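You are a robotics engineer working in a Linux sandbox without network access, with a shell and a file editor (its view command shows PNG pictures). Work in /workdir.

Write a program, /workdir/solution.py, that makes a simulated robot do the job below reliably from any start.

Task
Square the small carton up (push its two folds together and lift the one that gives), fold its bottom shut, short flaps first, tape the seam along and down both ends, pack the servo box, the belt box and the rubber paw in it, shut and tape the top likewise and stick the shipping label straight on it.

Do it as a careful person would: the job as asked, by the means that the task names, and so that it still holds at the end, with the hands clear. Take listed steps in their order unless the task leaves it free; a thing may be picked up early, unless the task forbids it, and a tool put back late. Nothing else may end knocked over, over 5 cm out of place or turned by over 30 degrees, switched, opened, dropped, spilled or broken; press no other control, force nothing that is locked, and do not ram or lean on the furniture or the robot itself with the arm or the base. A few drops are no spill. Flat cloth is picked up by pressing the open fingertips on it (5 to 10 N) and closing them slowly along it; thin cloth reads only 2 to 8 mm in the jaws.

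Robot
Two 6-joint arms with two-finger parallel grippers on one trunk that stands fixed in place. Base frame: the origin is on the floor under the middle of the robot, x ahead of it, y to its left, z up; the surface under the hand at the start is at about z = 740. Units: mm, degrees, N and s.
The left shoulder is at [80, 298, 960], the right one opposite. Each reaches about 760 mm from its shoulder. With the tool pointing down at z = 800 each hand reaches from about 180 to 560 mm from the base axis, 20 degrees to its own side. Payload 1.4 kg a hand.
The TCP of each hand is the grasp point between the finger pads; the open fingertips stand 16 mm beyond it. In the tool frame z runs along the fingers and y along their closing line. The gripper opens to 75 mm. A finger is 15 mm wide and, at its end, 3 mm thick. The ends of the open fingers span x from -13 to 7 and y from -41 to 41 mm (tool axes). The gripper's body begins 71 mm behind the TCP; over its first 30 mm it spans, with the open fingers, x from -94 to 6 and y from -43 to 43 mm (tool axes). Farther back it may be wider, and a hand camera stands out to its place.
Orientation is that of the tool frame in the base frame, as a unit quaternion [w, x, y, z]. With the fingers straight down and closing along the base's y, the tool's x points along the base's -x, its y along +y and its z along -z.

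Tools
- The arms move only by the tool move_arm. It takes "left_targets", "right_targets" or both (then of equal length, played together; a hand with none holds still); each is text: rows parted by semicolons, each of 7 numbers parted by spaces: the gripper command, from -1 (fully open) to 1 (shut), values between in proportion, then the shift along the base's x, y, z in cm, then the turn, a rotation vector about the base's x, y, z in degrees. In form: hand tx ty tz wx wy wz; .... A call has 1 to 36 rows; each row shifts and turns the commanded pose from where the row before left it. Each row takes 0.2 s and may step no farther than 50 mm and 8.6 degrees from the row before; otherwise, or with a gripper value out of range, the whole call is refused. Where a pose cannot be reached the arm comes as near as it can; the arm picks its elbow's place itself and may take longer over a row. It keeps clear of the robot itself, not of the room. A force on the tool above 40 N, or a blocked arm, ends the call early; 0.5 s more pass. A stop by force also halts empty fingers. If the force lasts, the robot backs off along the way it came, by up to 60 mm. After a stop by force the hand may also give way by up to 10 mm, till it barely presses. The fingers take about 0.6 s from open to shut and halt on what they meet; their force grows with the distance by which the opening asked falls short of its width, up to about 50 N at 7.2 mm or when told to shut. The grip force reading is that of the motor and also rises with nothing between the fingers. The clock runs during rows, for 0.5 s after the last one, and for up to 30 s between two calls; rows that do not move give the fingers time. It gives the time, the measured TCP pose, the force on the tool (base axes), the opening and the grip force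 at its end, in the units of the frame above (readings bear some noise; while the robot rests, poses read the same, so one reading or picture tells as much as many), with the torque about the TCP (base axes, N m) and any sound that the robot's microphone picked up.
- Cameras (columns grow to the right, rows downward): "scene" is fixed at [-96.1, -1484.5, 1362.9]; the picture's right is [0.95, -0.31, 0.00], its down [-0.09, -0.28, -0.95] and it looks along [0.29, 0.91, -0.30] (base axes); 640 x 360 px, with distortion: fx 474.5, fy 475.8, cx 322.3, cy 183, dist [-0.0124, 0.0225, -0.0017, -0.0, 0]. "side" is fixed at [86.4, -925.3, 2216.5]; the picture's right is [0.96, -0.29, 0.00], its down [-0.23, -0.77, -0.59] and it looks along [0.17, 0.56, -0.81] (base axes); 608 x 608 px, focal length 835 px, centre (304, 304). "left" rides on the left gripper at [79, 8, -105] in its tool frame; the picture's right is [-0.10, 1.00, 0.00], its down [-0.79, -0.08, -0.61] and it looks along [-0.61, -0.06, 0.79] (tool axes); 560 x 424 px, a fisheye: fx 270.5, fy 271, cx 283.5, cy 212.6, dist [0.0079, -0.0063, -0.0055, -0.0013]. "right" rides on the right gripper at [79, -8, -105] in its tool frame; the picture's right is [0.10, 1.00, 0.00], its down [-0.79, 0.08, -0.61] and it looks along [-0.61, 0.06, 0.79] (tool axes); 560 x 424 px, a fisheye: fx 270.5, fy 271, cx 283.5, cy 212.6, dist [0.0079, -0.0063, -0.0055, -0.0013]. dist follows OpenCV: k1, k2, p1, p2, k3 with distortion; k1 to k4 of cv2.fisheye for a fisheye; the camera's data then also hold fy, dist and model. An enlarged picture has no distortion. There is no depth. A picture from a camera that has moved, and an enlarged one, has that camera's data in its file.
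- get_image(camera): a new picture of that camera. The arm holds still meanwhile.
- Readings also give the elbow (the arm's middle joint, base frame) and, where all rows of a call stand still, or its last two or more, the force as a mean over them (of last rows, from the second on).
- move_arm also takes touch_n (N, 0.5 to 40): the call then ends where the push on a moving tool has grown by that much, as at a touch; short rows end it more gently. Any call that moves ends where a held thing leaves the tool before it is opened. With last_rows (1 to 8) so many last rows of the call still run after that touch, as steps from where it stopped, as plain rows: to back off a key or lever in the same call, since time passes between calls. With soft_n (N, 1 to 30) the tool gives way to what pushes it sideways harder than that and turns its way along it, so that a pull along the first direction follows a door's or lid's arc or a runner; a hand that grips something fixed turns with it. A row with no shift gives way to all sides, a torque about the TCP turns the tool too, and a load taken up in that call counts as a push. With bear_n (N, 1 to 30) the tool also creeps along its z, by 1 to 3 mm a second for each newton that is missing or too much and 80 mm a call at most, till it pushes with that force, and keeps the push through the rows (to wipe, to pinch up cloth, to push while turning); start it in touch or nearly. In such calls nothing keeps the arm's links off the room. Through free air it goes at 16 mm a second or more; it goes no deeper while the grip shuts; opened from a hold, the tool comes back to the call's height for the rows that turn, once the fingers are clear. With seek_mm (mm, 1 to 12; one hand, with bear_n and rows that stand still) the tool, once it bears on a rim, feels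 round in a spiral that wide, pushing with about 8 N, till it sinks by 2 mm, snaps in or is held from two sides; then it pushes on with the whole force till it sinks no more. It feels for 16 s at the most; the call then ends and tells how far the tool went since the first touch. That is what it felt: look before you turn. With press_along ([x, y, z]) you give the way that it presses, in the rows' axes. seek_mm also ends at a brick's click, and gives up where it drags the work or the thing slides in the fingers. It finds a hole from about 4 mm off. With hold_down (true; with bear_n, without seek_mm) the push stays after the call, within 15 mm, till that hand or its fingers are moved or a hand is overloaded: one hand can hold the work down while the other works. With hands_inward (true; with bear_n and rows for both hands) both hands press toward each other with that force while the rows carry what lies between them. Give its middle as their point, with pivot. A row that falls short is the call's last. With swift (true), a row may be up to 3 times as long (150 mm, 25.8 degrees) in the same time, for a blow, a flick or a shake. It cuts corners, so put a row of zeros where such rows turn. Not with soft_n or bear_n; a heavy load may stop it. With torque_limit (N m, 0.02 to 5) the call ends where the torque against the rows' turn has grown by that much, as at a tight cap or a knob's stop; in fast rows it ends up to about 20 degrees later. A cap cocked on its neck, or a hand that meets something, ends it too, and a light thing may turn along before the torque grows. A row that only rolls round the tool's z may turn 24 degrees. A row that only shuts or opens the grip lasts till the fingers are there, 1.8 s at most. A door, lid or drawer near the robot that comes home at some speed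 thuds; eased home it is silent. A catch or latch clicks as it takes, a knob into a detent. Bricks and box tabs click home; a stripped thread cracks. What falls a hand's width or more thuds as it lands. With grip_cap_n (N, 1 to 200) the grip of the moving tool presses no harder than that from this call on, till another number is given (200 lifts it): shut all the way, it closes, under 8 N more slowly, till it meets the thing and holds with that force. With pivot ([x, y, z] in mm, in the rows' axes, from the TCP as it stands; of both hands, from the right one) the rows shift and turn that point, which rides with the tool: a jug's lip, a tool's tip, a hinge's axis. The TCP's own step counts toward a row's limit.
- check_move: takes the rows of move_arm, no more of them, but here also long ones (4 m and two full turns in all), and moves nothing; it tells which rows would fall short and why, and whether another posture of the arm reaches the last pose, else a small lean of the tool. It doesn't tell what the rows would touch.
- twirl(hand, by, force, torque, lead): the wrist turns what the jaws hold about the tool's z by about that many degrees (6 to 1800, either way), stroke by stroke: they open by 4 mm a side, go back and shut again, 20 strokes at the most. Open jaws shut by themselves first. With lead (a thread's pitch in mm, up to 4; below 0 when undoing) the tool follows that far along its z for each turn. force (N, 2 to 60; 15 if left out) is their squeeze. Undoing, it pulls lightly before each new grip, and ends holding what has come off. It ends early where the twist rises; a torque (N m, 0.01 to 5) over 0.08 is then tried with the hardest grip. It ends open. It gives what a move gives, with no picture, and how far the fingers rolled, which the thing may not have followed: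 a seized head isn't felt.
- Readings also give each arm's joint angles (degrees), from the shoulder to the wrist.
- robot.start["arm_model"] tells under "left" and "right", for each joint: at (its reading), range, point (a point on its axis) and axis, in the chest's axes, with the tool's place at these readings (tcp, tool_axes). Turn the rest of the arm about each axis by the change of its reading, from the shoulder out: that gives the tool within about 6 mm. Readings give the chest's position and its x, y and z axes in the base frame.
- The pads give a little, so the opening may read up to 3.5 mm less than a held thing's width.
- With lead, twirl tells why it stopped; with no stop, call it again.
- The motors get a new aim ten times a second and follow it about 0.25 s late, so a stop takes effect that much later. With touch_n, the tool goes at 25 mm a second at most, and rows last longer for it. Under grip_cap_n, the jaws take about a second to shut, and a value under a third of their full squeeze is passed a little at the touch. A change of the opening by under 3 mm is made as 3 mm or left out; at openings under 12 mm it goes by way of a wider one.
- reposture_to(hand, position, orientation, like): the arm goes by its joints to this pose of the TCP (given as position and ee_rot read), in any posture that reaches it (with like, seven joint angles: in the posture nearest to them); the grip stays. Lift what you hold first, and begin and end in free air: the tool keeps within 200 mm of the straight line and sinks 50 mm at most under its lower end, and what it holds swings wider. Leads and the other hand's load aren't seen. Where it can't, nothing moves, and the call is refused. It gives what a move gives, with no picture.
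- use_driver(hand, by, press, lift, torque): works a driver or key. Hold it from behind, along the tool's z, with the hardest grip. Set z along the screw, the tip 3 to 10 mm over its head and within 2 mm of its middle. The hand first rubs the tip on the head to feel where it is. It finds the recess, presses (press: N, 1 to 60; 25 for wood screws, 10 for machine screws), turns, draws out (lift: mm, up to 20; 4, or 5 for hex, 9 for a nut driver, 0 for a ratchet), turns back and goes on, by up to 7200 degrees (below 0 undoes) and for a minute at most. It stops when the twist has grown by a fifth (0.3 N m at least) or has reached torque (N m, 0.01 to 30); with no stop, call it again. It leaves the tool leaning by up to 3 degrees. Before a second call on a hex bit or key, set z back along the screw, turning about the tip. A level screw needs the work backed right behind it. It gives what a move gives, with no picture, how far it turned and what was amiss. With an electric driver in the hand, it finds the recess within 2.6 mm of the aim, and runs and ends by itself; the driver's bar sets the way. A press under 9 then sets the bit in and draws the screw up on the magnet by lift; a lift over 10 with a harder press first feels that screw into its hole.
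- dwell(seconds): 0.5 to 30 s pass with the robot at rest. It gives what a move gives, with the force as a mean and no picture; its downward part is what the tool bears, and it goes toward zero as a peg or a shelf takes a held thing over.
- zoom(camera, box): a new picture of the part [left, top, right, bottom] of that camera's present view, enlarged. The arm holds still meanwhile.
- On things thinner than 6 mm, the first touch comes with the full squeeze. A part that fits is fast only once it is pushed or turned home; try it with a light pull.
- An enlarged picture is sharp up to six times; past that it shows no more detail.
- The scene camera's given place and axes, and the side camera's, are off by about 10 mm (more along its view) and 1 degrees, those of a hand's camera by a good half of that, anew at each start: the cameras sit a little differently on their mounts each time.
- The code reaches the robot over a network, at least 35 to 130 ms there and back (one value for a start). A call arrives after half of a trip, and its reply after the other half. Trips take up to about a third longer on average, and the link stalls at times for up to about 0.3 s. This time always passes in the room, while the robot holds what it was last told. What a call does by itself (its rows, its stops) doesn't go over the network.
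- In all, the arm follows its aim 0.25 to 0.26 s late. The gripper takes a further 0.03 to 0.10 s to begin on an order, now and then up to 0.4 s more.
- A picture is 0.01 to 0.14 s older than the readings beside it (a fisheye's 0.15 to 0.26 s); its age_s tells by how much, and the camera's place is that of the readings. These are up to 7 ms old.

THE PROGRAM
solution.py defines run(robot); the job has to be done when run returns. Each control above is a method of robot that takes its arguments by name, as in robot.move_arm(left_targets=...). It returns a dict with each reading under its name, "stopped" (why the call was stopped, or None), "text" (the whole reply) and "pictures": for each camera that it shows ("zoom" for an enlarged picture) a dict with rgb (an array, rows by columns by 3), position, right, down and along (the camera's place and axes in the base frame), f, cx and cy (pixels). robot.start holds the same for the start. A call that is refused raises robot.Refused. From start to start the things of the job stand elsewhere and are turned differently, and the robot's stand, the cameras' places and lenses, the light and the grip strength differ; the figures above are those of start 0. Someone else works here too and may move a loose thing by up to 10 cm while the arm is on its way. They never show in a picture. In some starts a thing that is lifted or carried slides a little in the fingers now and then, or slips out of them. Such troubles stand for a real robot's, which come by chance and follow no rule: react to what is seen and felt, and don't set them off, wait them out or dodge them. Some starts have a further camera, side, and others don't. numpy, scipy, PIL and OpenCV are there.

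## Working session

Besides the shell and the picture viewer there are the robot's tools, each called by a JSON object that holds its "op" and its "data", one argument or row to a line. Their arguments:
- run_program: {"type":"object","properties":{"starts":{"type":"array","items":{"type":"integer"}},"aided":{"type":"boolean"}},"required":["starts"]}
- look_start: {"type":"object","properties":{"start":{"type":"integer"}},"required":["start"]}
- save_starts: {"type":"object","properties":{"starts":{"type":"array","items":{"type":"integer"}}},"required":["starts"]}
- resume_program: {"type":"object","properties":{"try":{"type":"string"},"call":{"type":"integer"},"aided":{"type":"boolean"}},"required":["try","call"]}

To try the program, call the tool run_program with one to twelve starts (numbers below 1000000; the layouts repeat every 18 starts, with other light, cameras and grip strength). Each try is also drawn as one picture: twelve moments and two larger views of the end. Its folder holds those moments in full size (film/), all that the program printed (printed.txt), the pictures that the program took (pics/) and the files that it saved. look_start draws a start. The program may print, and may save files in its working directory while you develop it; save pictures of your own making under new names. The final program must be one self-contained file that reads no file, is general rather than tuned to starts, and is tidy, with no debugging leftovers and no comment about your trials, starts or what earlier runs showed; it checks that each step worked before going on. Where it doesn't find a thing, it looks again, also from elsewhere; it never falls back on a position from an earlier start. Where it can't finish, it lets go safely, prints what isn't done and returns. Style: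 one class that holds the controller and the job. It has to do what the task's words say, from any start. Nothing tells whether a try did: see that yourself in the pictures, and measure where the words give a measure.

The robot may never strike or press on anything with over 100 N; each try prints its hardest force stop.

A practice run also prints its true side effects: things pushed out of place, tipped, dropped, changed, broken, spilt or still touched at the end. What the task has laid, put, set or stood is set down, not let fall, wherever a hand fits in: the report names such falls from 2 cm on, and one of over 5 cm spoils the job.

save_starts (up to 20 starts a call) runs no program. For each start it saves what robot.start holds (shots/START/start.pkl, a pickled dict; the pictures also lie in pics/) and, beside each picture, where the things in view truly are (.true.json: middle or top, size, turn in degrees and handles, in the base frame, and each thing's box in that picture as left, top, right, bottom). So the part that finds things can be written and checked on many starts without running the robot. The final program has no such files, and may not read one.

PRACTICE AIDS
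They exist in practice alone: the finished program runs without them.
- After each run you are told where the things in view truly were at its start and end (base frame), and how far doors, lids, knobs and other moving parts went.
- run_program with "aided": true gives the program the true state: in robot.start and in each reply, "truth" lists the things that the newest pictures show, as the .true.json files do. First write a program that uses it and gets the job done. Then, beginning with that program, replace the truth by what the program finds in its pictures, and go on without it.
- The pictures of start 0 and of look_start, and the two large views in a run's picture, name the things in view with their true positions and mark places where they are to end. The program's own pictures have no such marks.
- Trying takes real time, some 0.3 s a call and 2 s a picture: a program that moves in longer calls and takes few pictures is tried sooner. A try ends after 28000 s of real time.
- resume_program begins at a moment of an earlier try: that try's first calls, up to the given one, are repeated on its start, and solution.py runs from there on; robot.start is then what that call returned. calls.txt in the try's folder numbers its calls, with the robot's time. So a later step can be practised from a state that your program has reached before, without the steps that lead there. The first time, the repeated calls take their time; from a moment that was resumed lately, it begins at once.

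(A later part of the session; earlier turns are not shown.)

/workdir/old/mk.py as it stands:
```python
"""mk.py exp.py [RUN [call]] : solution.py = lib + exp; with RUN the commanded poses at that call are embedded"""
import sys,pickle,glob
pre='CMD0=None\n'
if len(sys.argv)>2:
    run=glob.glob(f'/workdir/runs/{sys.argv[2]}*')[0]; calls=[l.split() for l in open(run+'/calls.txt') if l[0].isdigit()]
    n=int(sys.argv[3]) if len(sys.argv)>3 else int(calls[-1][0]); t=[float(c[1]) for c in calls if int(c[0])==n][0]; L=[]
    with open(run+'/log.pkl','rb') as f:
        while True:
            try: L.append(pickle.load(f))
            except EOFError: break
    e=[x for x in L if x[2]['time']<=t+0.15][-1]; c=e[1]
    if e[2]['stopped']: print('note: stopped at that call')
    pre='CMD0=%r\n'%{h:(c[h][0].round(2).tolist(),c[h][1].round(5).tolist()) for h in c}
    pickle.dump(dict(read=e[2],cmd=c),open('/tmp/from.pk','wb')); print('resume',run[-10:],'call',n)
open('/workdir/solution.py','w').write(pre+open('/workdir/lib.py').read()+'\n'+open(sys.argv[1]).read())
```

```bash
cd /workdir; cat src/c_shapes.py
```

```text
# ------------------------------------------------------------------------------------------ shapes in pictures

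def tint_of(rgb):
    """Log brightness, log red over green and log green over blue: the last two hardly change in shadow."""
    red, green, blue = np.moveaxis(np.log(cv2.GaussianBlur(rgb.astype(np.float32), (0, 0), 0.9) + 10), -1, 0)
    return stack((red + green + blue) / 3, red - green, green - blue).astype(np.float32)


def ramp(value, low, high):
    """From -1 at `low` to 1 at `high`, and no farther."""
    return np.clip(2 * (value - low) / (high - low) - 1, -1, 1)


def warmth(tint):
    return tint[..., 1] + tint[..., 2]


def rosiness(tint):
    return tint[..., 1] - tint[..., 2]


def looks_card(tint):
    """These tests tell from -1 to 1 how well a tint, less the table's own, fits a material."""
    return np.minimum(ramp(warmth(tint), -0.05, 0.15), ramp(rosiness(tint), 0.4, 0.2))


def looks_brown(tint):
    return np.minimum(ramp(warmth(tint), -0.3, -0.12), ramp(np.abs(rosiness(tint)), 0.45, 0.25))


def looks_red(tint):
    return ramp(rosiness(tint), 0.3, 0.7)


def blueness(tint):
    return -tint[..., 2]


def blackness(tint):
    return -tint[..., 0] - 3 * np.maximum(np.abs(rosiness(tint) - 0.05) - 0.15, 0)


def whiteness(tint):
    return tint[..., 0] - np.maximum(warmth(tint) + 0.25, 0)


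def edge_maps(view):
    """For eight directions across an edge, how clear such an edge is at each pixel, from 0 to 1."""
    du, dv = (cv2.Sobel(view.tint * np.float32([1, 3, 3]), -1, *order) for order in ((1, 0), (0, 1)))
    uu, uv, vv = dot(du, du), dot(du, dv), dot(dv, dv)
    total = uu + vv + 1e-9
    peak = cv2.dilate(total, np.ones((3, 3))) + 5 * np.median(total[view.clear > 0])
    strength = np.where(view.clear > 0, total / peak, 0)
    return [(strength * ((uu * cosd(a) ** 2 + uv * sind(2 * a) + vv * sind(a) ** 2) / total) ** 3).astype(np.float32)
            for a in np.arange(8) * 22.5]


def blurred_edges(views, blur):
    """Each view's edge maps, blurred and set one below the other. They are kept with the view."""
    for view in views:
        if 0 not in view.edges:
            view.edges[0] = edge_maps(view)
        if blur not in view.edges:
            view.edges[blur] = np.vstack([cv2.GaussianBlur(edges, (0, 0), blur) for edges in view.edges[0]])
    return [view.edges[blur] for view in views]


def outline(solids):
    """Samples along the edges of one set of solids: their part, and their place and direction in its half axes."""
    samples = []
    for part, (halves, is_round) in enumerate(zip(solids.halves, solids.round)):
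        size = 2 * norm(halves.T)
        if is_round:
            angles = np.linspace(0, 360, int(size[0] / 3), endpoint=False)
            samples.append((part, heading(angles) + Z, heading(angles + 90)))
            continue
        for axis in np.flatnonzero(size > 8):
            count = int(size[axis] / 14) + 2
            places = grid((2 * np.arange(count) + 1) / count - 1, (-1, 1), (-1, 1))
            samples.append((part, np.roll(places, axis, 1), np.eye(3)[axis] + 0 * places))
    parts, places, directions = zip(*samples)
    return np.repeat(parts, list(map(len, places))), np.vstack(places), np.vstack(directions)


def spots(solids, parts, places):
    """The points that lie at these places in these parts."""
    weights = np.zeros((len(parts), len(solids.round), 4))
    weights[np.arange(len(parts)), parts] = np.c_[places, np.ones(len(parts))]
    frames = np.concatenate([np.swapaxes(solids.halves, -1, -2), solids.centres[..., None, :]], -2)
    return weights.reshape(len(parts), -1) @ frames.reshape(*frames.shape[:-3], -1, 3)


def unhidden(solids, points, eye):
    """Which points none of the solids hides from the eye."""
    into = np.linalg.inv(solids.halves * np.where(solids.round[:, None], (0.8, 0.8, 1), 1)[:, None])
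    start = ((points + 0.5 * unit(eye - points)) - solids.centres[:, None]) @ into.transpose(0, 2, 1)
    along = (eye - points) @ into.transpose(0, 2, 1) + 1e-9
    middle, half = -start / along, np.abs(0.999 / along)
    return ~(np.maximum((middle - half).max(-1), 0) < (middle + half).min(-1)).any(0)


def edge_score(views, maps, shape, about):
    """A function that tells for guesses near `about` how well the shape's edges lie on edges in the views.

    Also returns on how many samples it is based.
    """
    solids = shape(about)
    parts, places, directions = outline(solids)
    points = spots(solids, parts, places)
    onward = points + unit(np.einsum('nij,nj->ni', solids.halves[parts], directions))
    shown = []
    for view, image in zip(views, maps):
        uv = project(view, points)
        seen = unhidden(solids, points, view.p) & (sample(view.clear, uv) > 0)
        du, dv = (project(view, onward) - uv)[seen].T
        rows = np.round(atand(du, -dv) / 22.5) % 8 * len(view.clear)
        shown.append((view, image, seen, stack(0, rows)))
    count = max(10, sum(seen.sum() for _, _, seen, _ in shown))

    def score(guesses):
        everywhere = spots(shape(guesses), parts, places)
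        total = sum(sample(image, np.clip(project(view, everywhere[..., seen, :]), 0, np.flip(view.clear.shape) - 1)
                           + shift).sum(-1) for view, image, seen, shift in shown if seen.any())
        return (total + np.zeros(guesses.shape[:-1])) / count
    return score, count


def colour_score(views, images, shape, about):
    """A function that tells for guesses how well the shape's parts lie on its colour in the views."""
    halves = shape(about).halves
    inner = np.array([[0.7, 0.7, 0.7], [-0.7, -0.7, 0.7], [0.7, -0.7, -0.7], [-0.7, 0.7, -0.7], [0, 0, 0]])
    parts, places = np.repeat(np.arange(len(halves)), len(inner)), np.tile(inner, (len(halves), 1))

    def score(guesses):
        points = spots(shape(guesses), parts, places)
        return np.mean([sample(image, project(view, points)).mean(-1) for view, image in zip(views, images)], 0)
    return score


def placed(solids, origin, R):
    centres, halves, is_round = solids
    return Solids(origin[..., None, :] + centres @ np.swapaxes(R, -1, -2), R[..., None, :, :] @ halves, np.array(is_round))


def blocks(*parts):
    """Upright solids from rows of middle, size and roundness."""
    return Solids(np.array([part[0] for part in parts], float), np.array([np.diag(part[1]) / 2 for part in parts]),
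                  np.array([part[2] for part in parts]))


def standing(solids):
    """The shape of a rigid thing as a function of its x, y, yaw and height above the table."""
    return lambda guess: placed(solids, stack(guess[..., 0], guess[..., 1], TABLE + guess[..., 3]), spin(Z, guess[..., 2]))


GUN_RED = ((HANDLE, (126, 22, 34), False), (HUB, (73, 73, 52), True))
GUN = blocks(*GUN_RED, (HUB, (106, 106, 48), True), (ROLLER, (24, 24, 50), True))
GUN_SPHERES = np.array([[-135, -15, 29, 24], [-100, -15, 29, 24], [-20, -15, 29, 30], [37, 11, 29, 60],
                        [95, -25, 29, 36], [140, -42, 29, 30]], float)


def gun_grip(x, z, lean, camera_side):
    """The gun's pose in tool axes when its handle is gripped at x and z from above, leaning toward the roller."""
    R = axes(mix(-Z, X, lean), camera_side).T
    return Pose(-R @ vec(x, HANDLE[1], z), R)


CARRY_GRIP, TAPE_GRIP = gun_grip(-58, 22, 30, -X), gun_grip(-42, 22, 15, X)


FLAT = Carton(0, 0, 0, 2.0, np.zeros(4), True, False)
SHEET_RIM = np.vstack([grid(np.linspace(-185, 185, 19), (-124, 124), 0), grid((-185, 185), np.linspace(-104, 104, 11), 0)])


def carton_shape(carton):
    """The carton's walls, working flaps, other flaps and tapes as a function of x, y, yaw, wall angle and four folds."""
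    def shape(guess):
        wall, folds = guess[..., 3], guess[..., 4:]
        across = heading(wall)
        along = X + 0 * across
        runs = np.stack([across, across, along, along], -2)
        outward = np.stack([heading(wall + 90), heading(wall - 90), 0 * along - Y, 0 * along + Y], -2)
        middles = np.stack([-LENGTH * along, LENGTH * along, -WIDTH * across, WIDTH * across], -2) / 2 + CARD / 2 * outward
        spans = vec(WIDTH, WIDTH, LENGTH, LENGTH)[:, None] / 2
        centres, halves = [middles], [stack(runs * spans, outward * CARD / 2, HINGES[:, None] * Z)]
        for end, angles in ((Z, folds), (-Z, 0 * folds + 90 * carton.shut)):
            centres.append(middles + HINGES[:, None] * end + FLAP / 2 * mix(end, -outward, angles))
            halves.append(stack(runs * (spans - 3), CARD / 2 * mix(outward, end, angles), FLAP / 2 * mix(end, -outward, angles)))
        for end in [Z] * carton.taped + [-Z] * carton.shut:
            centres.append(0 * along[..., None, :] + (HINGES[-1] + CARD / 2 - 21) * end)
            halves.append(stack((LENGTH / 2 + CARD + 1) * along, TAPE / 2 * across, 22 * Z)[..., None, :, :])
        height = CARD + WIDTH / 2 * sind(wall) if carton.lying else middle_height(carton)
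        return placed((np.concatenate(centres, -2), np.concatenate(halves, -3), [False] * (9 + len(centres))),
                      stack(guess[..., 0], guess[..., 1], TABLE + height), spin(Z, guess[..., 2]) @ spin(X, 90 * carton.lying))
    return shape


def middle_height(carton):
    """How high the middle of the standing carton's walls is above the table."""
    return HINGES[-1] + (CARD / 2 if carton.shut else FLAP)


def carton_numbers(carton):
    return np.r_[carton[:4], carton.flaps].astype(float)


def leeway(carton):
    """By how much each of the carton's numbers may be off after it has been handled."""
    opened = carton.wall > 5
    return np.r_[12, 12, 5, 1.5 if carton.shut or carton.taped else 5 * opened, np.full(4, 5 * (opened and not carton.taped))]


def carton_frame(carton):
    return on_table(carton.x, carton.y, carton.yaw)


def carton_box(carton):
    frame, solids = carton_frame(carton), carton_shape(carton)(carton_numbers(carton))
    corners = local(frame, solids.centres[:, None] + grid(*[(-1, 1)] * 3) @ solids.halves.transpose(0, 2, 1)).reshape(-1, 3)
    return Box(at(frame, *(corners.min(0) + corners.max(0)) / 2), frame.R, np.ptp(corners, axis=0) / 2)


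def crease(carton, flap):
    """The middle of the crease of a flap, with the x axis pointing into the carton and z out of its open end."""
    solids = carton_shape(carton)(carton_numbers(carton))
    _, outward, end = solids.halves[flap].T
    return Pose(solids.centres[flap] + end, axes(end, -outward))


def square_frame(carton):
    """The frame on the table that best fits a standing carton whose corners are not quite square."""
    return on_table(carton.x, carton.y, carton.yaw + (carton.wall - 90) / 2)


def top_of(carton):
    """How high the shut end of the standing carton is above the table."""
    return middle_height(carton) + HINGES[-1] + CARD


def tape_shown(view, carton):
    """For places along the seam and down both end walls: 1 where a view shows tape, -1 where it shows none, else 0."""
    frame, end = square_frame(carton), LENGTH / 2 + CARD
    run = np.r_[-end - 30, -end - 15, np.linspace(-100, 100, 9), end + 15, end + 30][:, None]
    points = at(frame, np.clip(run, -end, end), vec(-42, -8, 8, 42), top_of(carton) - np.maximum(np.abs(run) - end, 0))
    normals = np.where(np.abs(run) > end, np.sign(run) * frame.R[:, 0], Z)
    uv = project(view, points)
    in_view = (sample(view.clear, uv) > 0).all(-1) & (dot(unit(view.p - points[:, 1]), normals) > 0.2)
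    return in_view * np.sign(warmth(sample(view.tint, uv)) @ vec(-0.5, 0.5, 0.5, -0.5) - 0.12)


def block_corners(length, width, height):
    return grid((-length / 2, length / 2), (-width / 2, width / 2), (0, height))


DOME = np.vstack([radius * heading(np.arange(0, 360, 20)) + z * Z for radius, z in ((21, 2), (22, 11), (17, 24), (8, 31))])
SERVO = Thing('servo box', rosiness, np.arange(0.2, 1, 0.1), (62, 44, 32), block_corners)
BELT = Thing('belt box', blueness, np.arange(0.1, 0.9, 0.08), (90, 40, 26), block_corners)
PAW = Thing('rubber paw', blackness, np.arange(-5, -2.6, 0.12), (44, 44, 33), lambda *size: DOME)
LABEL = Thing('label', whiteness, np.arange(4.2, 5.6, 0.08), (114, 76, 0), block_corners)
BERTHS = {'servo box': Berth(22, -28, 0, -15, 0), 'belt box': Berth(3, 34, 19, -15, 12), 'rubber paw': Berth(-36, -26, 0, 20, 0)}
COMPASS = heading(np.arange(0, 360, 15))


def fit_outline(view, rim, corners):
    """Lay the shadow that corners cast from the eye over a blob's rim, both in one level plane.

    The corners are given relative to that plane. Returns the x, y and yaw that fit best, and the mean miss.
    """
    yaws = np.arange(-90, 90, 0.5 if np.ptp(corners[:, 2]) == 0 else 3)
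    turned_corners, places = corners @ spin(Z, -yaws), np.tile((rim.min(0) + rim.max(0)) / 2, (len(yaws), 1))
    reach, weight = (rim @ COMPASS.T).max(0), 1
    for _ in range(4):
        rays = places[:, None] + turned_corners - view.p
        miss = reach - ((view.p + rays * (rim[0, 2] - view.p[2]) / rays[..., 2:]) @ COMPASS.T).max(1)
        places += 2 * (weight * miss) @ COMPASS / np.sum(weight + 0 * miss, -1, keepdims=True)
        weight = 1 / (1 + (miss / 4) ** 2)
    misses = np.minimum(np.abs(miss), 6).mean(-1)
    return (*places[misses.argmin(), :2], yaws[misses.argmin()], misses.min())


def blobs_like(view, thing, size, base, tint):
    """Rows of x, y, yaw and miss for all blobs, at all levels of its colour, that are about as large as a thing."""
    measure = np.where(view.clear > 0, thing.measure(tint), -np.inf)
    corners, fits = thing.corners(*size) - size[2] / 2 * Z, [(0, 0, 0, 6)]
    for level in thing.levels:
        mask = cv2.morphologyEx((measure > level).astype(np.uint8), cv2.MORPH_CLOSE, np.ones((3, 3)))
        for contour in cv2.findContours(mask, cv2.RETR_LIST, cv2.CHAIN_APPROX_SIMPLE)[0]:
            rim = on_level(view, cv2.convexHull(contour)[:, 0], base + size[2] / 2)
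            if 0.6 < cv2.contourArea(rim[:, :2].astype(np.float32)) / size[0] / size[1] < 2.4:
                fits.append(fit_outline(view, rim, corners))
    return np.array(fits)


def on_map(field, points):
    return sample(field, stack(points[..., 1] - MAP_Y[0], points[..., 0] - MAP_X[0]) / MAP_STEP)


def spread_over(places, points):
    """Points of a thing on the table, for each of many rows of its x, y and yaw."""
    return stack(places[..., :1], places[..., 1:2], TABLE) + points @ np.swapaxes(spin(Z, places[..., 2]), -1, -2)


def distances(mask):
    """For each cell of a map, how far it is to the nearest cell outside the mask."""
    return MAP_STEP * np.maximum(cv2.distanceTransform(mask, cv2.DIST_L2, 5) - 0.5, 0)
```

```bash
cd /workdir; cat c.py; cat mk.py; cat devx.py | head -150; for r in 19 20 21 22 25 26 28 29 30 31; do python3 c.py 068_start$r 2>/dev/null | grep -i "reach" | cut -c1-330 | head -3; done
```

```text
"""c.py RUN [N..] : remarks in the replies of calls"""
exec(open('/workdir/off.py').read())
for d in sorted(glob.glob(f'/workdir/runs/{sys.argv[1]}*')):
  for c in loadall(d+'/calls.pk'):
    r=c['reply']; L=[l for l in r.get('text','').split('\n') if l and not l.startswith(('left_','right_','time','chest','heard','stops so far')) and 'joints allow' not in l]
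    if c['name'] in ('move_arm','dwell') and (str(c['n']) in sys.argv[2:] or L and len(sys.argv)==2): print(os.path.basename(d)[:3],c['n'],c['tag'][:14],' / '.join(L)[:200],*[f"{h[0]} {r[h+'_position']} q {fmt(r[h+'_joint angles'])}" for h in HANDS if len(sys.argv)>2])
"""mk.py [final] [to=N] [from=RUN:STEP] [x=extra.py] [key=value] : builds solution.py"""
import sys,glob,base64,zlib,pickle,os
src=''.join(open(f).read() for f in sorted(glob.glob('/workdir/src/*.py')))
if 'final' not in sys.argv:
    O=dict(a.split('=',1) for a in sys.argv[1:] if '=' in a); O={k:int(v) if v.isdigit() else v for k,v in O.items()}
    if 'from' in O:
        r,k=O['from'].split(':'); run=glob.glob(f'/workdir/runs/{r}*')[0]; b=open(f'{run}/state_{k}.pk','rb').read(); O['state']=base64.b64encode(zlib.compress(b)).decode()
        print('resume',os.path.basename(run),'call',pickle.loads(b)['_n'],'t',pickle.loads(b)['reading']['time'])
    src+=f'\n\nOPT = {O!r}\n'+open('/workdir/dev.py').read()+open('/workdir/devx.py').read()+(open('/workdir/'+O['x']).read() if 'x' in O else '')
    src+='''
def run(robot):
    d = Dev(robot)
    try: d.work()
    finally: d.index = getattr(d, 'end', 0); d.save('end'); note('end call', d.robot.n, 't', d.reading['time'], 'cpu', round(time.process_time()))
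'''
open('/workdir/solution.py','w').write(src); compile(src,'solution.py','exec')
def true_numbers(T, c):
    """the carton's numbers from truth, for the posture that c claims"""
    t = T['small carton']; g = lambda k: T[k]['now'] if k in T else np.nan
    a = next((v for v in (g('left wall'), g('right wall'), 180 - g('back wall')) if not np.isnan(v)), 90); F = on_table(*t['centre'][:2], t['yaw'])
    if not c.shut: p = at(F, 76 * cosd(a), 0 if c.lying else 76.75 * sind(a), 0); fl = [g(f'{w} bottom flap') for w in ('left', 'right', 'front', 'back')]
    else: a = 180 - a; p = at(F, -76 * cosd(a), 0 if c.lying else -76.75 * sind(a), 0); fl = [g(f'{w} top flap') for w in ('left', 'right', 'back', 'front')]
    return np.r_[p[:2], t['yaw'], a, fl]
def fmt(a): return ' '.join(f'{x:.0f}' for x in a)
class Dev(Base):
    def calibrate(s, views):
        points = super().calibrate(views); dump('survey.pk', dict(errors=s.errors, points=points, poses=[(v.n, v.p, v.R) for v in views])); return points
    def take_stock(s, *a):
        super().take_stock(*a); note('bench', s.bench, 'gun', s.gun, 'carton', fmt(s.carton[:3]))
    def fit_carton(s, views, *a, **k):
        before = s.carton; t = time.process_time(); score = super().fit_carton(views, *a, **k); n = carton_numbers(s.carton)
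        dump('fits.pk', dict(views=[v.n for v in views], before=before, after=s.carton, score=score, truth=dict(s.robot.truth), tag=s.robot.tag, wood=s.wood))
        tr = f' true {fmt(true_numbers(s.robot.truth, s.carton))} z {s.robot.truth["small carton"]["centre"][2]:.0f}' if 'small carton' in s.robot.truth else ''
        note(s.robot.n, f'  carton {score:.2f} guess {fmt(carton_numbers(before))} fit {fmt(n)}{tr} {time.process_time() - t:.1f}s'); return score
    def fit_gun(s, views, *a):
        ok = super().fit_gun(views, *a); t = s.robot.truth.get('red tape gun'); note(s.robot.n, '  gun', ok, fmt(s.gun), t and (t['centre'], t['yaw'], t['tilt'])); return ok
    def gun_in_hand(s, held):
        h = super().gun_in_hand(held); note(s.robot.n, '  in hand', h.p - held.p, rotvec(h.R @ held.R.T), h is held); return h
    def drive(s, *a, **k):
        try: m = super().drive(*a, **k)
        except BaseException as e:
            with open('moves.txt', 'a') as f: print(s.robot.n, 'FAILED', e, file=f)
            raise
        with open('moves.txt', 'a') as f:
            fr = sys._getframe(1); fr = fr.f_back if fr.f_code.co_name in ('settle', 'roll', 'swing') else fr
            print(s.robot.n, fr.f_code.co_name, *[f"| {h[0]} at {fmt(at(s.pose(h), *(k[h][-1] if isinstance(k[h], list) else k[h]).tip))} miss {fmt(m[h])} lag {fmt(s.lag[h])} F {fmt(s.reading[h + '_wrist_force'])} w {s.width(h):.1f}" for h in m], s.heard, file=f)
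        return m
    def steps(s):
        def shown(i, name, step):
            def go():
                try: step()
                finally:
                    if OPT.get('shots', 1): s.shot(f's{s.index}')
            return go
        return [(n, shown(i, n, f)) for i, (n, f) in enumerate(super().steps())]
import sys
_Dev = Dev
class Dev(_Dev):
    def spot(s, view, thing, base, near, within):
        ok = super().spot(view, thing, base, near, within); t = s.robot.truth.get(thing.name.replace('label', 'shipping label')); g = s.sights.get(thing.name)
        note(s.robot.n, '  spot', thing.name, ok, ok and f'{fmt(g.p)} {yaw_of(g):.1f} {g.size}', t and (t['centre'], t['yaw'], t['tilt'])); return ok
    def see_tape(s):
        super().see_tape(); note(s.robot.n, '  tape seen', s.carton.taped)
    def let_go(s):
        note(s.robot.n, '  TROUBLE', str(sys.exc_info()[1])[:150], [f.name for f in traceback.extract_tb(sys.exc_info()[2]) if f.name not in ('go', 'drive', 'play', '<lambda>', 'insist')][-3:]); super().let_go()
068 560 tape the botto right hand out of reach, approached as far as the arm can: row 6 (row 6: the arm would meet the other arm; short by 4.0 mm and 0.0 degrees) / the left forearm leant on something, up to 9 N
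068 563 tape the botto right hand out of reach, approached as far as the arm can: row 4 (row 4: the arm would meet the other arm; short by 25.0 mm and 4.0 degrees) / the left forearm leant on something, up to 8 N
068 564 tape the botto right hand out of reach, approached as far as the arm can: row 1 (row 1: the arm would meet the other arm; short by 22.0 mm and 3.0 degrees) / the left forearm leant on something, up to 6 N
```

```bash
cd /workdir; cat dev.py; cat off.py; cat dry.py; cat dryx.py; cat sub.py; grep -h "out of reach" runs/069*/printed.txt | cut -c1-260 | head
```

```text
# ======================= development wrapper (never part of the final program) =======================
import base64, pickle, time, traceback, zlib
np.set_printoptions(precision=1, suppress=True, linewidth=200)
def enc(o):
    if isinstance(o, tuple) and hasattr(o, '_fields'): return {'__nt': type(o).__name__, 'v': [enc(x) for x in o]}
    if isinstance(o, SimpleNamespace): return {'__ns': enc(vars(o))}
    if isinstance(o, dict): return {k: enc(v) for k, v in o.items()}
    if isinstance(o, (list, tuple)): return type(o)(enc(x) for x in o)
    return o
def dec(o):
    if isinstance(o, dict):
        if '__nt' in o: return globals()[o['__nt']](*[dec(x) for x in o['v']])
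        if '__ns' in o: return SimpleNamespace(**dec(o['__ns']))
        return {k: dec(v) for k, v in o.items()}
    if isinstance(o, (list, tuple)): return type(o)(dec(x) for x in o)
    return o
def dump(name, o):
    with open(name, 'ab') as f: pickle.dump(enc(o), f)
class Proxy:
    def __init__(s, robot): s.r = robot; s.start = robot.start; s.Refused = robot.Refused; s.n = 0; s.truth = {}; s.fresh = []; s.up(robot.start); s.tag = ''
    def up(s, r):
        if r.get('truth') is not None:
            s.fresh = r['truth']
            for t in r['truth']: s.truth[t['name'].replace('small carton ', '')] = t
    def __getattr__(s, name):
        def call(**k):
            r = getattr(s.r, name)(**k); s.n += 1; s.up(r); s.last = r
            dump('calls.pk', dict(n=s.n, name=name, tag=s.tag, args=k, reply={a: b for a, b in r.items() if a not in ('pictures', 'truth')}))
            return r
        return call
def note(*a):
    with open('notes.txt', 'a') as f: print(*a, file=f)
class Base(Packer):
    def __init__(s, robot):
        robot = Proxy(robot)
        if 'right_position' not in robot.start: robot.start = robot.r.dwell(seconds=0.5); extra = 1
        else: extra = 0
        super().__init__(robot); s.index = 0
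        if OPT.get('state'):
            st = dec(pickle.loads(zlib.decompress(base64.b64decode(OPT['state'])))); robot.n = st.pop('_n') + extra; robot.truth = st.pop('_truth'); s.__dict__.update(st); s.held = {}; vars(s).pop('put_back', 0)
    def save(s, name):
        st = {k: v for k, v in vars(s).items() if k not in ('robot', 'views', 'points', 'held')}; st['reading'] = {k: v for k, v in s.reading.items() if k not in ('pictures', 'truth')}
        st['_n'] = s.robot.n; st['_truth'] = s.robot.truth; dump(f'state_{name}.pk', st)
    def picture(s, hand, **k):
        v = super().picture(hand, **k)
        dump('views.pk', dict(n=s.robot.n, tag=s.robot.tag, view={k: x for k, x in vars(v).items() if k not in ('rgb', 'tint', 'edges')} | {'clear': cv2.imencode('.png', v.clear)[1]}, truth=s.robot.fresh, carton=s.carton)); v.n = s.robot.n
        return v
    def shot(s, name, target=None, w=100, cam='scene'):
        """a debugging picture from a fixed camera"""
        if OPT.get('dry'): return
        if 'fixed' not in vars(s): s.fixed = {}
        if cam not in s.fixed: s.fixed[cam] = {k: v for k, v in s.robot.get_image(camera=cam)['pictures'][cam].items() if k != 'rgb'}
        c = s.fixed[cam]; d = (vec(420, -70, 850) if target is None else target) - c['position']; W, H = (640, 360) if cam == 'scene' else (608, 608)
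        u = vec(d @ c['right'], d @ c['down']) / (d @ c['along']) * c['f'] + (c['cx'], c['cy']); w = min(W / 2, w * c['f'] / (d @ c['along']) * 3.3); b = np.r_[u - (w, w * H / W), u + (w, w * H / W)]
        b[[0, 2]] += max(0, -b[0]) - max(0, b[2] - W); b[[1, 3]] += max(0, -b[1]) - max(0, b[3] - H)
        cv2.imwrite(f'{s.robot.n:03d}_{name}.jpg', s.robot.zoom(camera=cam, box=[int(x) for x in np.clip(b, 0, [W, H, W, H])])['pictures']['zoom']['rgb'][:, :, ::-1]); note(s.robot.n, name, s.true_line())
    def true_line(s):
        T = s.robot.truth; g = lambda k: round(T[k]['now']) if k in T else '?'; c = T.get('small carton', {})
        return f"wall {g('left wall')} " + ' '.join(e[0] + ' ' + ' '.join(str(g(f'{w} {e} flap')) for w in ('left', 'right', 'front', 'back')) for e in ('bottom', 'top')) + f" {c.get('centre')} {c.get('yaw')} {c.get('tilt')}"
    def steps(s):
        def wrapped(i, name, step):
            def go():
                s.robot.tag = name; s.index = i; s.save(str(i)); note(f'== {i} {name} call {s.robot.n} t {s.reading["time"]} cpu {time.process_time():.0f}')
                try: return step()
                except BaseException: note(traceback.format_exc()); raise
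            return go
        L = [(n, wrapped(i, n, f)) for i, (n, f) in enumerate(super().steps())]
        s.end = min(len(L), OPT.get('to', 99) + 1)
        return L[s.index:s.end]
"""offline helpers: exec(open('off.py').read())"""
import glob,pickle,json,time,sys,os
SRC=''.join(open(f).read() for f in sorted(glob.glob('/workdir/src/*.py'))); OPT={'dry':1}
exec(compile(SRC,'src','exec')); exec(open('/workdir/dev.py').read()); exec(open('/workdir/devx.py').read())
from mont import mont
def loadall(f):
    L=[]
    with open(f,'rb') as h:
        while True:
            try: L.append(dec(pickle.load(h)))
            except EOFError: return L
def rundir(r): return sorted(glob.glob(f'/workdir/runs/{r}*'))[-1]
def load_views(r,rgb=True):
    d=rundir(r); out=[]; cal={}
    if os.path.exists(d+'/survey.pk'): cal={n:(p,R) for n,p,R in loadall(d+'/survey.pk')[0]['poses']}
    for o in loadall(d+'/views.pk'):
        v=SimpleNamespace(**o['view']); v.n=o['n']; v.edges={}; v.tag=o['tag']; v.guess=o['carton']; v.truth={t['name'].replace('small carton ',''):t for t in o['truth']}; v.run=os.path.basename(d)
        v.file=d+'/pics/'+PICS(d)[len(out)]
        if rgb: v.rgb=cv2.imread(v.file)[:,:,::-1].copy(); v.clear=cv2.imdecode(v.clear,0); v.tint=tint_of(v.rgb)
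        if v.n in cal: v.p,v.R=cal[v.n]
        out.append(v)
    return out
_P={}
def PICS(d):
    if d not in _P: _P[d]=sorted((f for f in os.listdir(d+'/pics') if f.endswith(('left.png','right.png')) and not f.startswith('000')),key=lambda f:int(f.split('_')[0]))
    return _P[d]
def truths(views):
    T={}
    for v in views: T.update(v.truth)
    return T
def masked(v):
    im=v.rgb[:,:,::-1].copy(); cv2.drawContours(im,cv2.findContours(v.clear,cv2.RETR_LIST,cv2.CHAIN_APPROX_SIMPLE)[0],-1,(255,0,255),1); return im
def draw(v,solids,im=None,c=(0,255,0),k=2):
    if im is None: im=cv2.resize(v.rgb[:,:,::-1],None,fx=k,fy=k,interpolation=cv2.INTER_CUBIC)
    parts,places,_=outline(solids); P=spots(solids,parts,places); P=P[unhidden(solids,P,v.p)]
    for u in project(v,P): cv2.circle(im,tuple(np.round((u+0.5)*k-0.5).astype(int).tolist()),1,c,-1)
    return im
def crop(v,im,solids,k=2,m=40):
    u=project(v,solids.centres)*k; c=(u.min(0)+u.max(0))/2; w=np.ptp(u,axis=0).max()/2+m*k
    return cv2.getRectSubPix(im,(int(2*w),int(2*w)),(float(c[0]),float(c[1])))
def blank():
    P=Packer.__new__(Packer); P.random=np.random.default_rng(0); P.wood={}; P.last_seen=None; return P
"""dry.py [bench x y] : the whole job on a mock robot with perfect tracking; prints the least gaps per step"""
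exec(open('/workdir/off.py').read())
class Mock:
    class Refused(Exception): pass
    def __init__(s): s.start=pickle.load(open('/workdir/shots/0/start.pkl','rb')); s.n=0; s.rows=0
    def move_arm(s,**k):
        s.n+=1; s.rows+=2.5+len(next(v for a,v in k.items() if a.endswith('targets')).split(';')); return {'stopped':None,'text':'','heard':'rip snap'}
    def dwell(s,seconds): s.rows+=seconds*5; return {}
class Dry(Packer):
    def __init__(s,base=None):
        s.virtual=None; super().__init__(Mock()); s.virtual=dict(s.order); s.stats={}; s.expect=OPEN; s.expect_hand=None; s.trace=[]
    def read_pose(s,h): return super().read_pose(h) if s.virtual is None else s.virtual[h]
    def width(s,h): return s.opening[h] or (s.expect if len(s.load[h]) or s.expect_hand==h else 0)
    def grip(s,h,o,**k):
        s.opening[h]=o; f=sys._getframe(1).f_code.co_name
        s.expect={'take_gun':22,'carry':2.6,'take_item':41,'take_label':0.4}.get(f,o); s.expect_hand=h; return s.expect
    def check(s):
        S={h:s.spheres(h,inverse(h,s.virtual[h])[0]) for h in HANDS}
        L=s.load; s.load={h:() for h in HANDS}; S0={h:s.spheres(h,inverse(h,s.virtual[h])[0]) for h in HANDS}; s.load=L; S,S1=S0,S
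        g={'arms':(cdist(S['left'][0],S['right'][0])-S['left'][1][:,None]-S['right'][1]).min()}
        S=S1
        for h in HANDS:
            g[h[0]+'beam']=box_gap(TRUNK_BEAM,*S[h]); g[h[0]+'leaf']=box_gap(s.leaflet,*S[h]); g[h[0]+'lim']=inverse(h,s.order[h])[1]
        for k,v in g.items(): s.stats[k]=min(s.stats.get(k,999),v)
    def play(s,paths,*a,**k):
        super().play(paths,*a,**k)
        if sys._getframe(1).f_code.co_name=='travel': s.virtual.update({h:p[-1] for h,p in paths.items()})
    def drive(s,step=12,swing=5,gain=0.5,turn_gain=0.0,**aims):
        aims={h:a if isinstance(a,list) else [a] for h,a in aims.items()}
        for row in zip(*aims.values()):
            s.play({h:[s.command(h,a)] for h,a in zip(aims,row)},step,swing); s.robot.n-=1; s.robot.rows-=2.5
            mine={}
            for h,a in zip(aims,row):
                c=s.order[h]; ideal=s.as_read(h,loaded(h,Pose(a.p-a.R@a.tip,a.R),a.p,a.force,a.moment)) if inverse(h,Pose(a.p-a.R@a.tip,a.R))[1]>-3 else s.as_read(h,Pose(a.p-a.R@a.tip,a.R))
                lean=rotvec(c.R@ideal.R.T); R=turned(lean)@a.R; mine[h[0]+'lean']=-norm(lean)
                s.virtual[h]=s.as_read(h,Pose(a.p-R@a.tip,R)); s.busy[h]=a.force.any() or len(s.load[h])>0
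            old=s.stats; s.stats=mine; s.check(); s.trace.append((sys._getframe(1).f_code.co_name,{h:(a.p.round(),inverse(h,s.order[h])[0].round()) for h,a in zip(aims,row)},s.stats)); s.stats={k:min(old.get(k,999),mine.get(k,999)) for k in {*old,*mine}}
        s.robot.n+=1; s.robot.rows+=2.5
        return {h:ZERO for h in aims}
    def picture(s,h,**k): s.stats['pics']=s.stats.get('pics',0)+1; return None
    def fit_carton(s,*a,**k): return 1
    def fit_gun(s,*a,**k): return True
    def gun_in_hand(s,h): return h
    def insist(s,done,act,look=None,tries=3):
        for _ in range(tries):
            if done(): return
            act(); (look or s.see_carton)()
        assert done()
exec(open('/workdir/dryx.py').read())
def setup(bench,near=None,leaf=None,gun=(450,-450,0)):
    P=Dry(); near=near or bench[0]-170; leaf=leaf or near+385; cells=stack(MAP_X[:,None],MAP_Y,TABLE)
    P.edge_room=np.minimum(cells[...,0]-near,cells[...,1]+650).astype(np.float32); P.free_room=np.minimum(leaf-cells[...,0],bench[1]+190-cells[...,1]).astype(np.float32)
    R=axes(mix(-X,Z,36),Y); P.leaflet=Box(vec(leaf,bench[1],TABLE)+R@vec(0,np.sign(R[2,1])*130,-50),R,vec(280,230,50)); P.bench=vec(*bench); P.dock=P.bench+(-45,22); P.gun=vec(*gun); P.floor=TABLE+90
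    P.carton=FLAT._replace(x=near+200,y=bench[1]-60,yaw=-110); P.opening={h:SHUT for h in HANDS}; P.travel(left=HOME,right=HOME); prepare(P); return P
def flag(st): return ' '.join(f'{k} {v:.0f}' for k,v in st.items() if v<{'arms':42,'beam':12,'leaf':20,'lean':-1.5,'lim':-1,'start':8}.get(k if k=='arms' else k[1:],-99))
def go(P,verbose=True,show=()):
    bad=[]
    for i,(name,step) in enumerate(P.steps()):
        if i==0: continue
        P.stats={}; P.trace=[]; n,r=P.robot.n,P.robot.rows
        try: step()
        except RuntimeError as e:
            tb=[f.name for f in traceback.extract_tb(e.__traceback__)][-4:]; bad.append(f'{i} FAIL {e} {tb}'); break
        w=flag(P.stats)
        if w: bad.append(f'{i}:{w}')
        if verbose: print(i,name,P.robot.n-n,'calls',round((P.robot.rows-r)/5),'s',P.stats.get('pics',0),'pics',w)
        if i in show:
            for k,(f,a,st) in enumerate(P.trace):
                if flag(st): print('  ',i,k,f,*[f"{h[0]} {p.astype(int)} q{q.astype(int)}" for h,(p,q) in a.items() if h[0] in [w[0] for w in flag(st).split()] or 'arms' in flag(st)],flag(st))
        if show and i>=max(show): break
    print(P.bench,' | '.join(bad))
if __name__=='__main__':
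    if len(sys.argv)>1 and sys.argv[1]=='all':
        for b in eval(sys.argv[2]):
            if len(b)>2: WORK_YAW=b[2]; print(b[2],end=' ')
            go(setup(b[:2]),False)
    else: go(setup(tuple(map(float,sys.argv[1:3])) or (415,-70)),len(sys.argv)<4,list(map(int,sys.argv[3:])))
def prepare(P):
    b=P.bench
    P.world={'servo box':(400,b[1]+290,30),'belt box':(320,b[1]+250,25),'rubber paw':(330,b[1]+340,0),'label':(560,b[1]+300,-5)}
    if os.environ.get('W'): P.world.update(eval(os.environ['W']))
def _spot(s,view,thing,base,near,within):
    if thing.name not in s.sights: x,y,a=s.world[thing.name]; s.sights[thing.name]=Sight(vec(x,y,base),spin(Z,a),thing.size)
    return True
Dry.spot=_spot
def _tape(s):
    s.carton=s.carton._replace(taped=True); s.see_carton((s.carton.yaw+180,s.carton.yaw-20),48); return True
Dry.see_tape=_tape
_tr=Dry.travel
def _travel(s,**g):
    for h in g:
        if s.carton and hasattr(s,'stats'): s.stats[h[0]+'start']=min(s.stats.get(h[0]+'start',99),s.room(h,s.joints(h))[-1]+25)
    return _tr(s,**g)
Dry.travel=_travel
def sub(f,a,b,n=1):
    f='/workdir/'+f; s=open(f).read(); assert s.count(a)>=1,(f,a); assert n==0 or s.count(a)==1,('many',f,a); open(f,'w').write(s.replace(a,b))
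def between(f,a,b,new):
    f='/workdir/'+f; s=open(f).read(); i=s.index(a); j=s.index(b,i+1) if b else len(s); open(f,'w').write(s[:i]+new+s[j:])
{'left': (12, (0, 4.9, 0)), 'right': (12, (0, 0, 0.5))} 8.7 l 357 635 965 F 2 0 1 r 357 -359 986 F -0 0 -2 | left hand out of reach, approached as far as the arm can: row 6 (row 6: joint 4 at its end (1 is at the shoulder); short by 20.0 mm and 0.0 degrees) / 
{'right': (6, (0, 4.9, 0))} 72.3 l 384 17 924 F 3 -1 -0 r 386 -120 928 F -4 -3 -2 | right hand out of reach, approached as far as the arm can: row 2 (row 2: the arm would meet the other arm; short by 22.0 mm and 0.0 degrees) / right joints allow a turn about t
```

```bash
cd /workdir; for d in runs/068_start*; do echo "== $d"; cut -c1-170 $d/printed.txt | head -12; done
```

```text
== runs/068_start19
Could not tape the bottom: 5 tries did not do it. Not done: tape the bottom; tip the carton over; stand it on its bottom; turn it for packing; pack the servo box, the bel
== runs/068_start20
Could not lay the flat carton out: 6 tries did not do it. Not done: lay the flat carton out; square the carton up; stand it on its top; turn the carton to shut its bottom
== runs/068_start21
Could not tape the bottom: the right camera finds no place to look from. Not done: tape the bottom; tip the carton over; stand it on its bottom; turn it for packing; pack
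== runs/068_start22
Could not lay the flat carton out: 6 tries did not do it. Not done: lay the flat carton out; square the carton up; stand it on its top; turn the carton to shut its bottom
== runs/068_start24
The carton is packed, taped and labelled.
== runs/068_start25
the servo box is not in the jaws; looking again
the label is not in the jaws; looking again
the label is not in the jaws; looking again
a move ended early: stopped in row 1 (left hand): the force on the tool passed its limit at 40 N (the readings are from after the stop); the commanded pose is now the mea
Could not stick the label on: 3 tries did not do it. Not done: stick the label on.
== runs/068_start26
Could not fold the long flaps of the bottom: 3 tries did not do it. Not done: fold the long flaps of the bottom; tape the bottom; tip the carton over; stand it on its bot
== runs/068_start27
The carton is packed, taped and labelled.
== runs/068_start28
a move ended early: the right hand has lost what it held; looking again
the tape gun is not to be seen; looking again
3 tries did not do it; looking again
the right hand cannot reach [ 611. -619.  872.]; looking again
the right hand cannot reach [ 611. -619.  872.]; looking again
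a move ended early: stopped in row 2 (left hand): the arm was blocked (hand on something outside); the commanded pose is now the measured one; looking again
the right hand cannot reach [ 611. -619.  872.]; looking again
the right hand cannot reach [ 611. -619.  872.]; looking again
a move ended early: stopped in row 3 (left hand): the arm was blocked; the commanded pose is now the measured one; looking again
Could not tape the top: 5 tries did not do it. Not done: tape the top; put the tape gun back; stick the label on.
== runs/068_start29
a move ended early: out of reach; looking again
while letting go: a move ended early: out of reach
while letting go: a move ended early: out of reach
while letting go: a move ended early: out of reach
Could not tape the bottom: a move ended early: out of reach. Not done: tape the bottom; tip the carton over; stand it on its bottom; turn it for packing; pack the servo b
while letting go: a move ended early: out of reach
== runs/068_start30
the tape does not take hold; looking again
the left hand cannot reach [404. -25. 999.]; looking again
the left hand cannot reach [404. -23. 998.]; looking again
the left hand cannot reach [402. -32. 963.]; looking again
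3 tries did not do it; looking again
Could not tape the bottom: the right camera finds no place to look from. Not done: tape the bottom; tip the carton over; stand it on its bottom; turn it for packing; pack
== runs/068_start31
the label is not in the jaws; looking again
the label is not in the jaws; looking again
a move ended early: stopped in row 1 (left hand): the arm was blocked (hand on something outside); the commanded pose is now the measured one; looking again
Could not stick the label on: 3 tries did not do it. Not done: stick the label on.
```

```bash
cd /workdir; grep -v "^  File\|^    \|Traceback" runs/068_start30/notes.txt | sed -n '/== 8/,$p' | cut -c1-190 | head -40; grep -n "roll\|stick" runs/068_start30/moves.txt | sed -n 1,14p | cut -c1-150
```

```text
== 8 tape the bottom call 281 t 651.2 cpu 110
292   carton 0.31 guess 424 -72 -39 88 90 90 90 90 fit 424 -73 -38 87 90 88 90 92 true 434 -78 -39 87 99 98 90 90 z 864 2.7s
294   gun True 396 -589 30 ([392.0, -587.0, 769.0], 29.0, 0)
305   in hand [ 2.4  0.  -4.9] [ 0.  -2.3  0. ] False
355   carton 0.32 guess 424 -73 -38 87 90 90 90 90 fit 426 -66 -38 87 90 90 90 90 true 435 -73 -38 87 99 97 90 90 z 864 0.5s
360   carton 0.28 guess 426 -66 -38 87 90 90 90 90 fit 425 -68 -38 87 90 90 90 90 true 435 -73 -38 87 99 97 90 90 z 864 0.7s
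364   carton 0.21 guess 425 -68 -38 87 90 90 90 90 fit 424 -67 -40 90 90 90 90 90 true 435 -73 -38 87 99 97 90 90 z 864 11.8s
368   carton 0.25 guess 424 -67 -40 90 90 90 90 90 fit 423 -69 -40 90 86 88 63 93 true 435 -73 -38 87 99 97 90 90 z 864 6.8s
368   tape seen False
380   carton 0.34 guess 423 -69 -40 90 90 90 90 90 fit 435 -65 -39 87 92 90 87 76 true 447 -71 -39 87 99 97 90 90 z 864 6.5s
382   gun True 398 -587 29 ([394.0, -585.0, 769.0], 28.0, 0)
390   in hand [ 0.5  0.  -5. ] [ 0.  -2.4  0. ] False
440   carton 0.30 guess 435 -65 -39 87 90 90 90 90 fit 435 -60 -38 87 90 90 90 90 true 444 -68 -39 88 99 97 90 90 z 864 0.7s
445   carton 0.25 guess 435 -60 -38 87 90 90 90 90 fit 433 -62 -40 89 90 90 90 90 true 444 -68 -39 88 99 97 90 90 z 864 0.8s
449   carton 0.25 guess 433 -62 -40 89 90 90 90 90 fit 432 -62 -40 89 90 90 90 90 true 444 -68 -39 88 99 97 90 90 z 864 0.7s
453   carton 0.24 guess 432 -62 -40 89 90 90 90 90 fit 432 -63 -40 90 90 91 59 96 true 444 -68 -39 88 99 97 90 90 z 864 6.4s
453   tape seen False
465   carton 0.34 guess 432 -63 -40 90 90 90 90 90 fit 444 -59 -39 85 89 92 88 76 true 455 -62 -39 88 99 97 90 90 z 864 5.3s
467   gun True 398 -585 29 ([395.0, -583.0, 769.0], 28.0, 0)
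475   in hand [ 2.   0.  -6.2] [ 0.  -2.5  0. ] False
507   TROUBLE the tape does not take hold ['once', 'run_tape', 'stick']
521   carton 0.25 guess 444 -59 -39 85 90 90 90 90 fit 537 -10 8 87 90 90 90 90 true 544 -16 7 88 99 97 90 90 z 864 5.4s
526   carton 0.24 guess 537 -10 8 87 90 90 90 90 fit 536 -14 7 87 90 90 90 90 true 544 -16 7 88 99 97 90 90 z 864 0.7s
530   carton 0.24 guess 536 -14 7 87 90 90 90 90 fit 536 -15 7 88 90 90 90 90 true 544 -16 7 88 99 97 90 90 z 864 0.6s
534   carton 0.23 guess 536 -15 7 88 90 90 90 90 fit 536 -7 8 88 -7 91 95 72 true 544 -16 7 88 99 97 90 90 z 864 12.7s
534   tape seen False
534   TROUBLE the left hand cannot reach [404. -25. 999.] ['clasp', 'travel', 'command']
540   carton 0.23 guess 536 -7 8 88 -7 91 95 72 fit 536 -5 8 88 -12 92 95 75 true 544 -16 7 88 99 97 90 90 z 864 20.8s
540   TROUBLE the left hand cannot reach [404. -23. 998.] ['clasp', 'travel', 'command']
546   carton 0.26 guess 536 -5 8 88 -12 92 95 75 fit 534 -13 8 89 91 95 88 63 true 544 -16 7 88 99 97 90 90 z 864 7.9s
546   TROUBLE the left hand cannot reach [402. -32. 963.] ['clasp', 'travel', 'command']
552   carton 0.24 guess 534 -13 8 89 91 95 88 63 fit 537 -14 8 87 96 94 88 69 true 544 -16 7 88 99 97 90 90 z 864 4.1s
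552   TROUBLE 3 tries did not do it ['once', 'turn_to']
RuntimeError: the right camera finds no place to look from

556 s8 wall 88 b 99 97 90 90 t 0 0 0 1 [550.0, -92.0, 864.0] 7.0 90
556   TROUBLE the right camera finds no place to look from ['see_tape', 'see_carton', 'face']
end call 558 t 1270.0 cpu 213
157:309 stick | r at 522 -152 885 miss -5 2 1 lag -1 2 1 0 -0 0 F 5 -3 -3 w 21.8 
158:310 stick | r at 520 -150 884 miss -4 1 1 lag -2 1 1 0 0 0 F 8 -4 -3 w 21.8 rip
182:334 stick | r at 332 2 895 miss -2 4 2 lag 1 -1 2 -0 -0 0 F -2 3 -3 w 21.8 
183:335 stick | r at 334 1 895 miss -3 4 2 lag 2 -0 3 0 -0 0 F -4 2 -4 w 21.8 rip
211:394 stick | r at 532 -147 886 miss -5 4 -0 lag -2 -1 2 -0 -0 0 F 5 -3 -4 w 21.8 
212:395 stick | r at 531 -146 885 miss -4 3 0 lag -2 -1 2 0 0 0 F 4 -3 -6 w 21.8 rip
236:419 stick | r at 342 7 895 miss -1 7 2 lag 2 -2 4 -0 -0 0 F -2 2 -3 w 21.8 
237:420 stick | r at 344 7 895 miss -3 7 2 lag 3 -0 5 0 -0 0 F -3 3 -4 w 21.8 rip
265:479 stick | r at 539 -140 885 miss -4 2 0 lag -4 0 3 -0 0 -0 F 1 -3 -5 w 21.8 
266:480 stick | r at 537 -139 885 miss -2 1 1 lag -4 0 3 0 0 -0 F 4 -3 -4 w 21.8 rip
290:504 stick | r at 353 21 891 miss -1 1 6 lag -9 13 -4 0 1 2 F -1 2 -3 w 21.8 
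291:505 stick | r at 353 19 889 miss -1 2 9 lag -9 13 0 2 1 2 F -2 3 -4 w 21.8 
292:506 stick | r at 354 19 891 miss -2 2 6 lag -9 13 4 3 1 1 F -2 4 -4 w 21.8 
293:507 stick | r at 355 19 894 miss -3 3 4 lag -8 14 5 4 1 1 F -3 5 -4 w 21.8 
```

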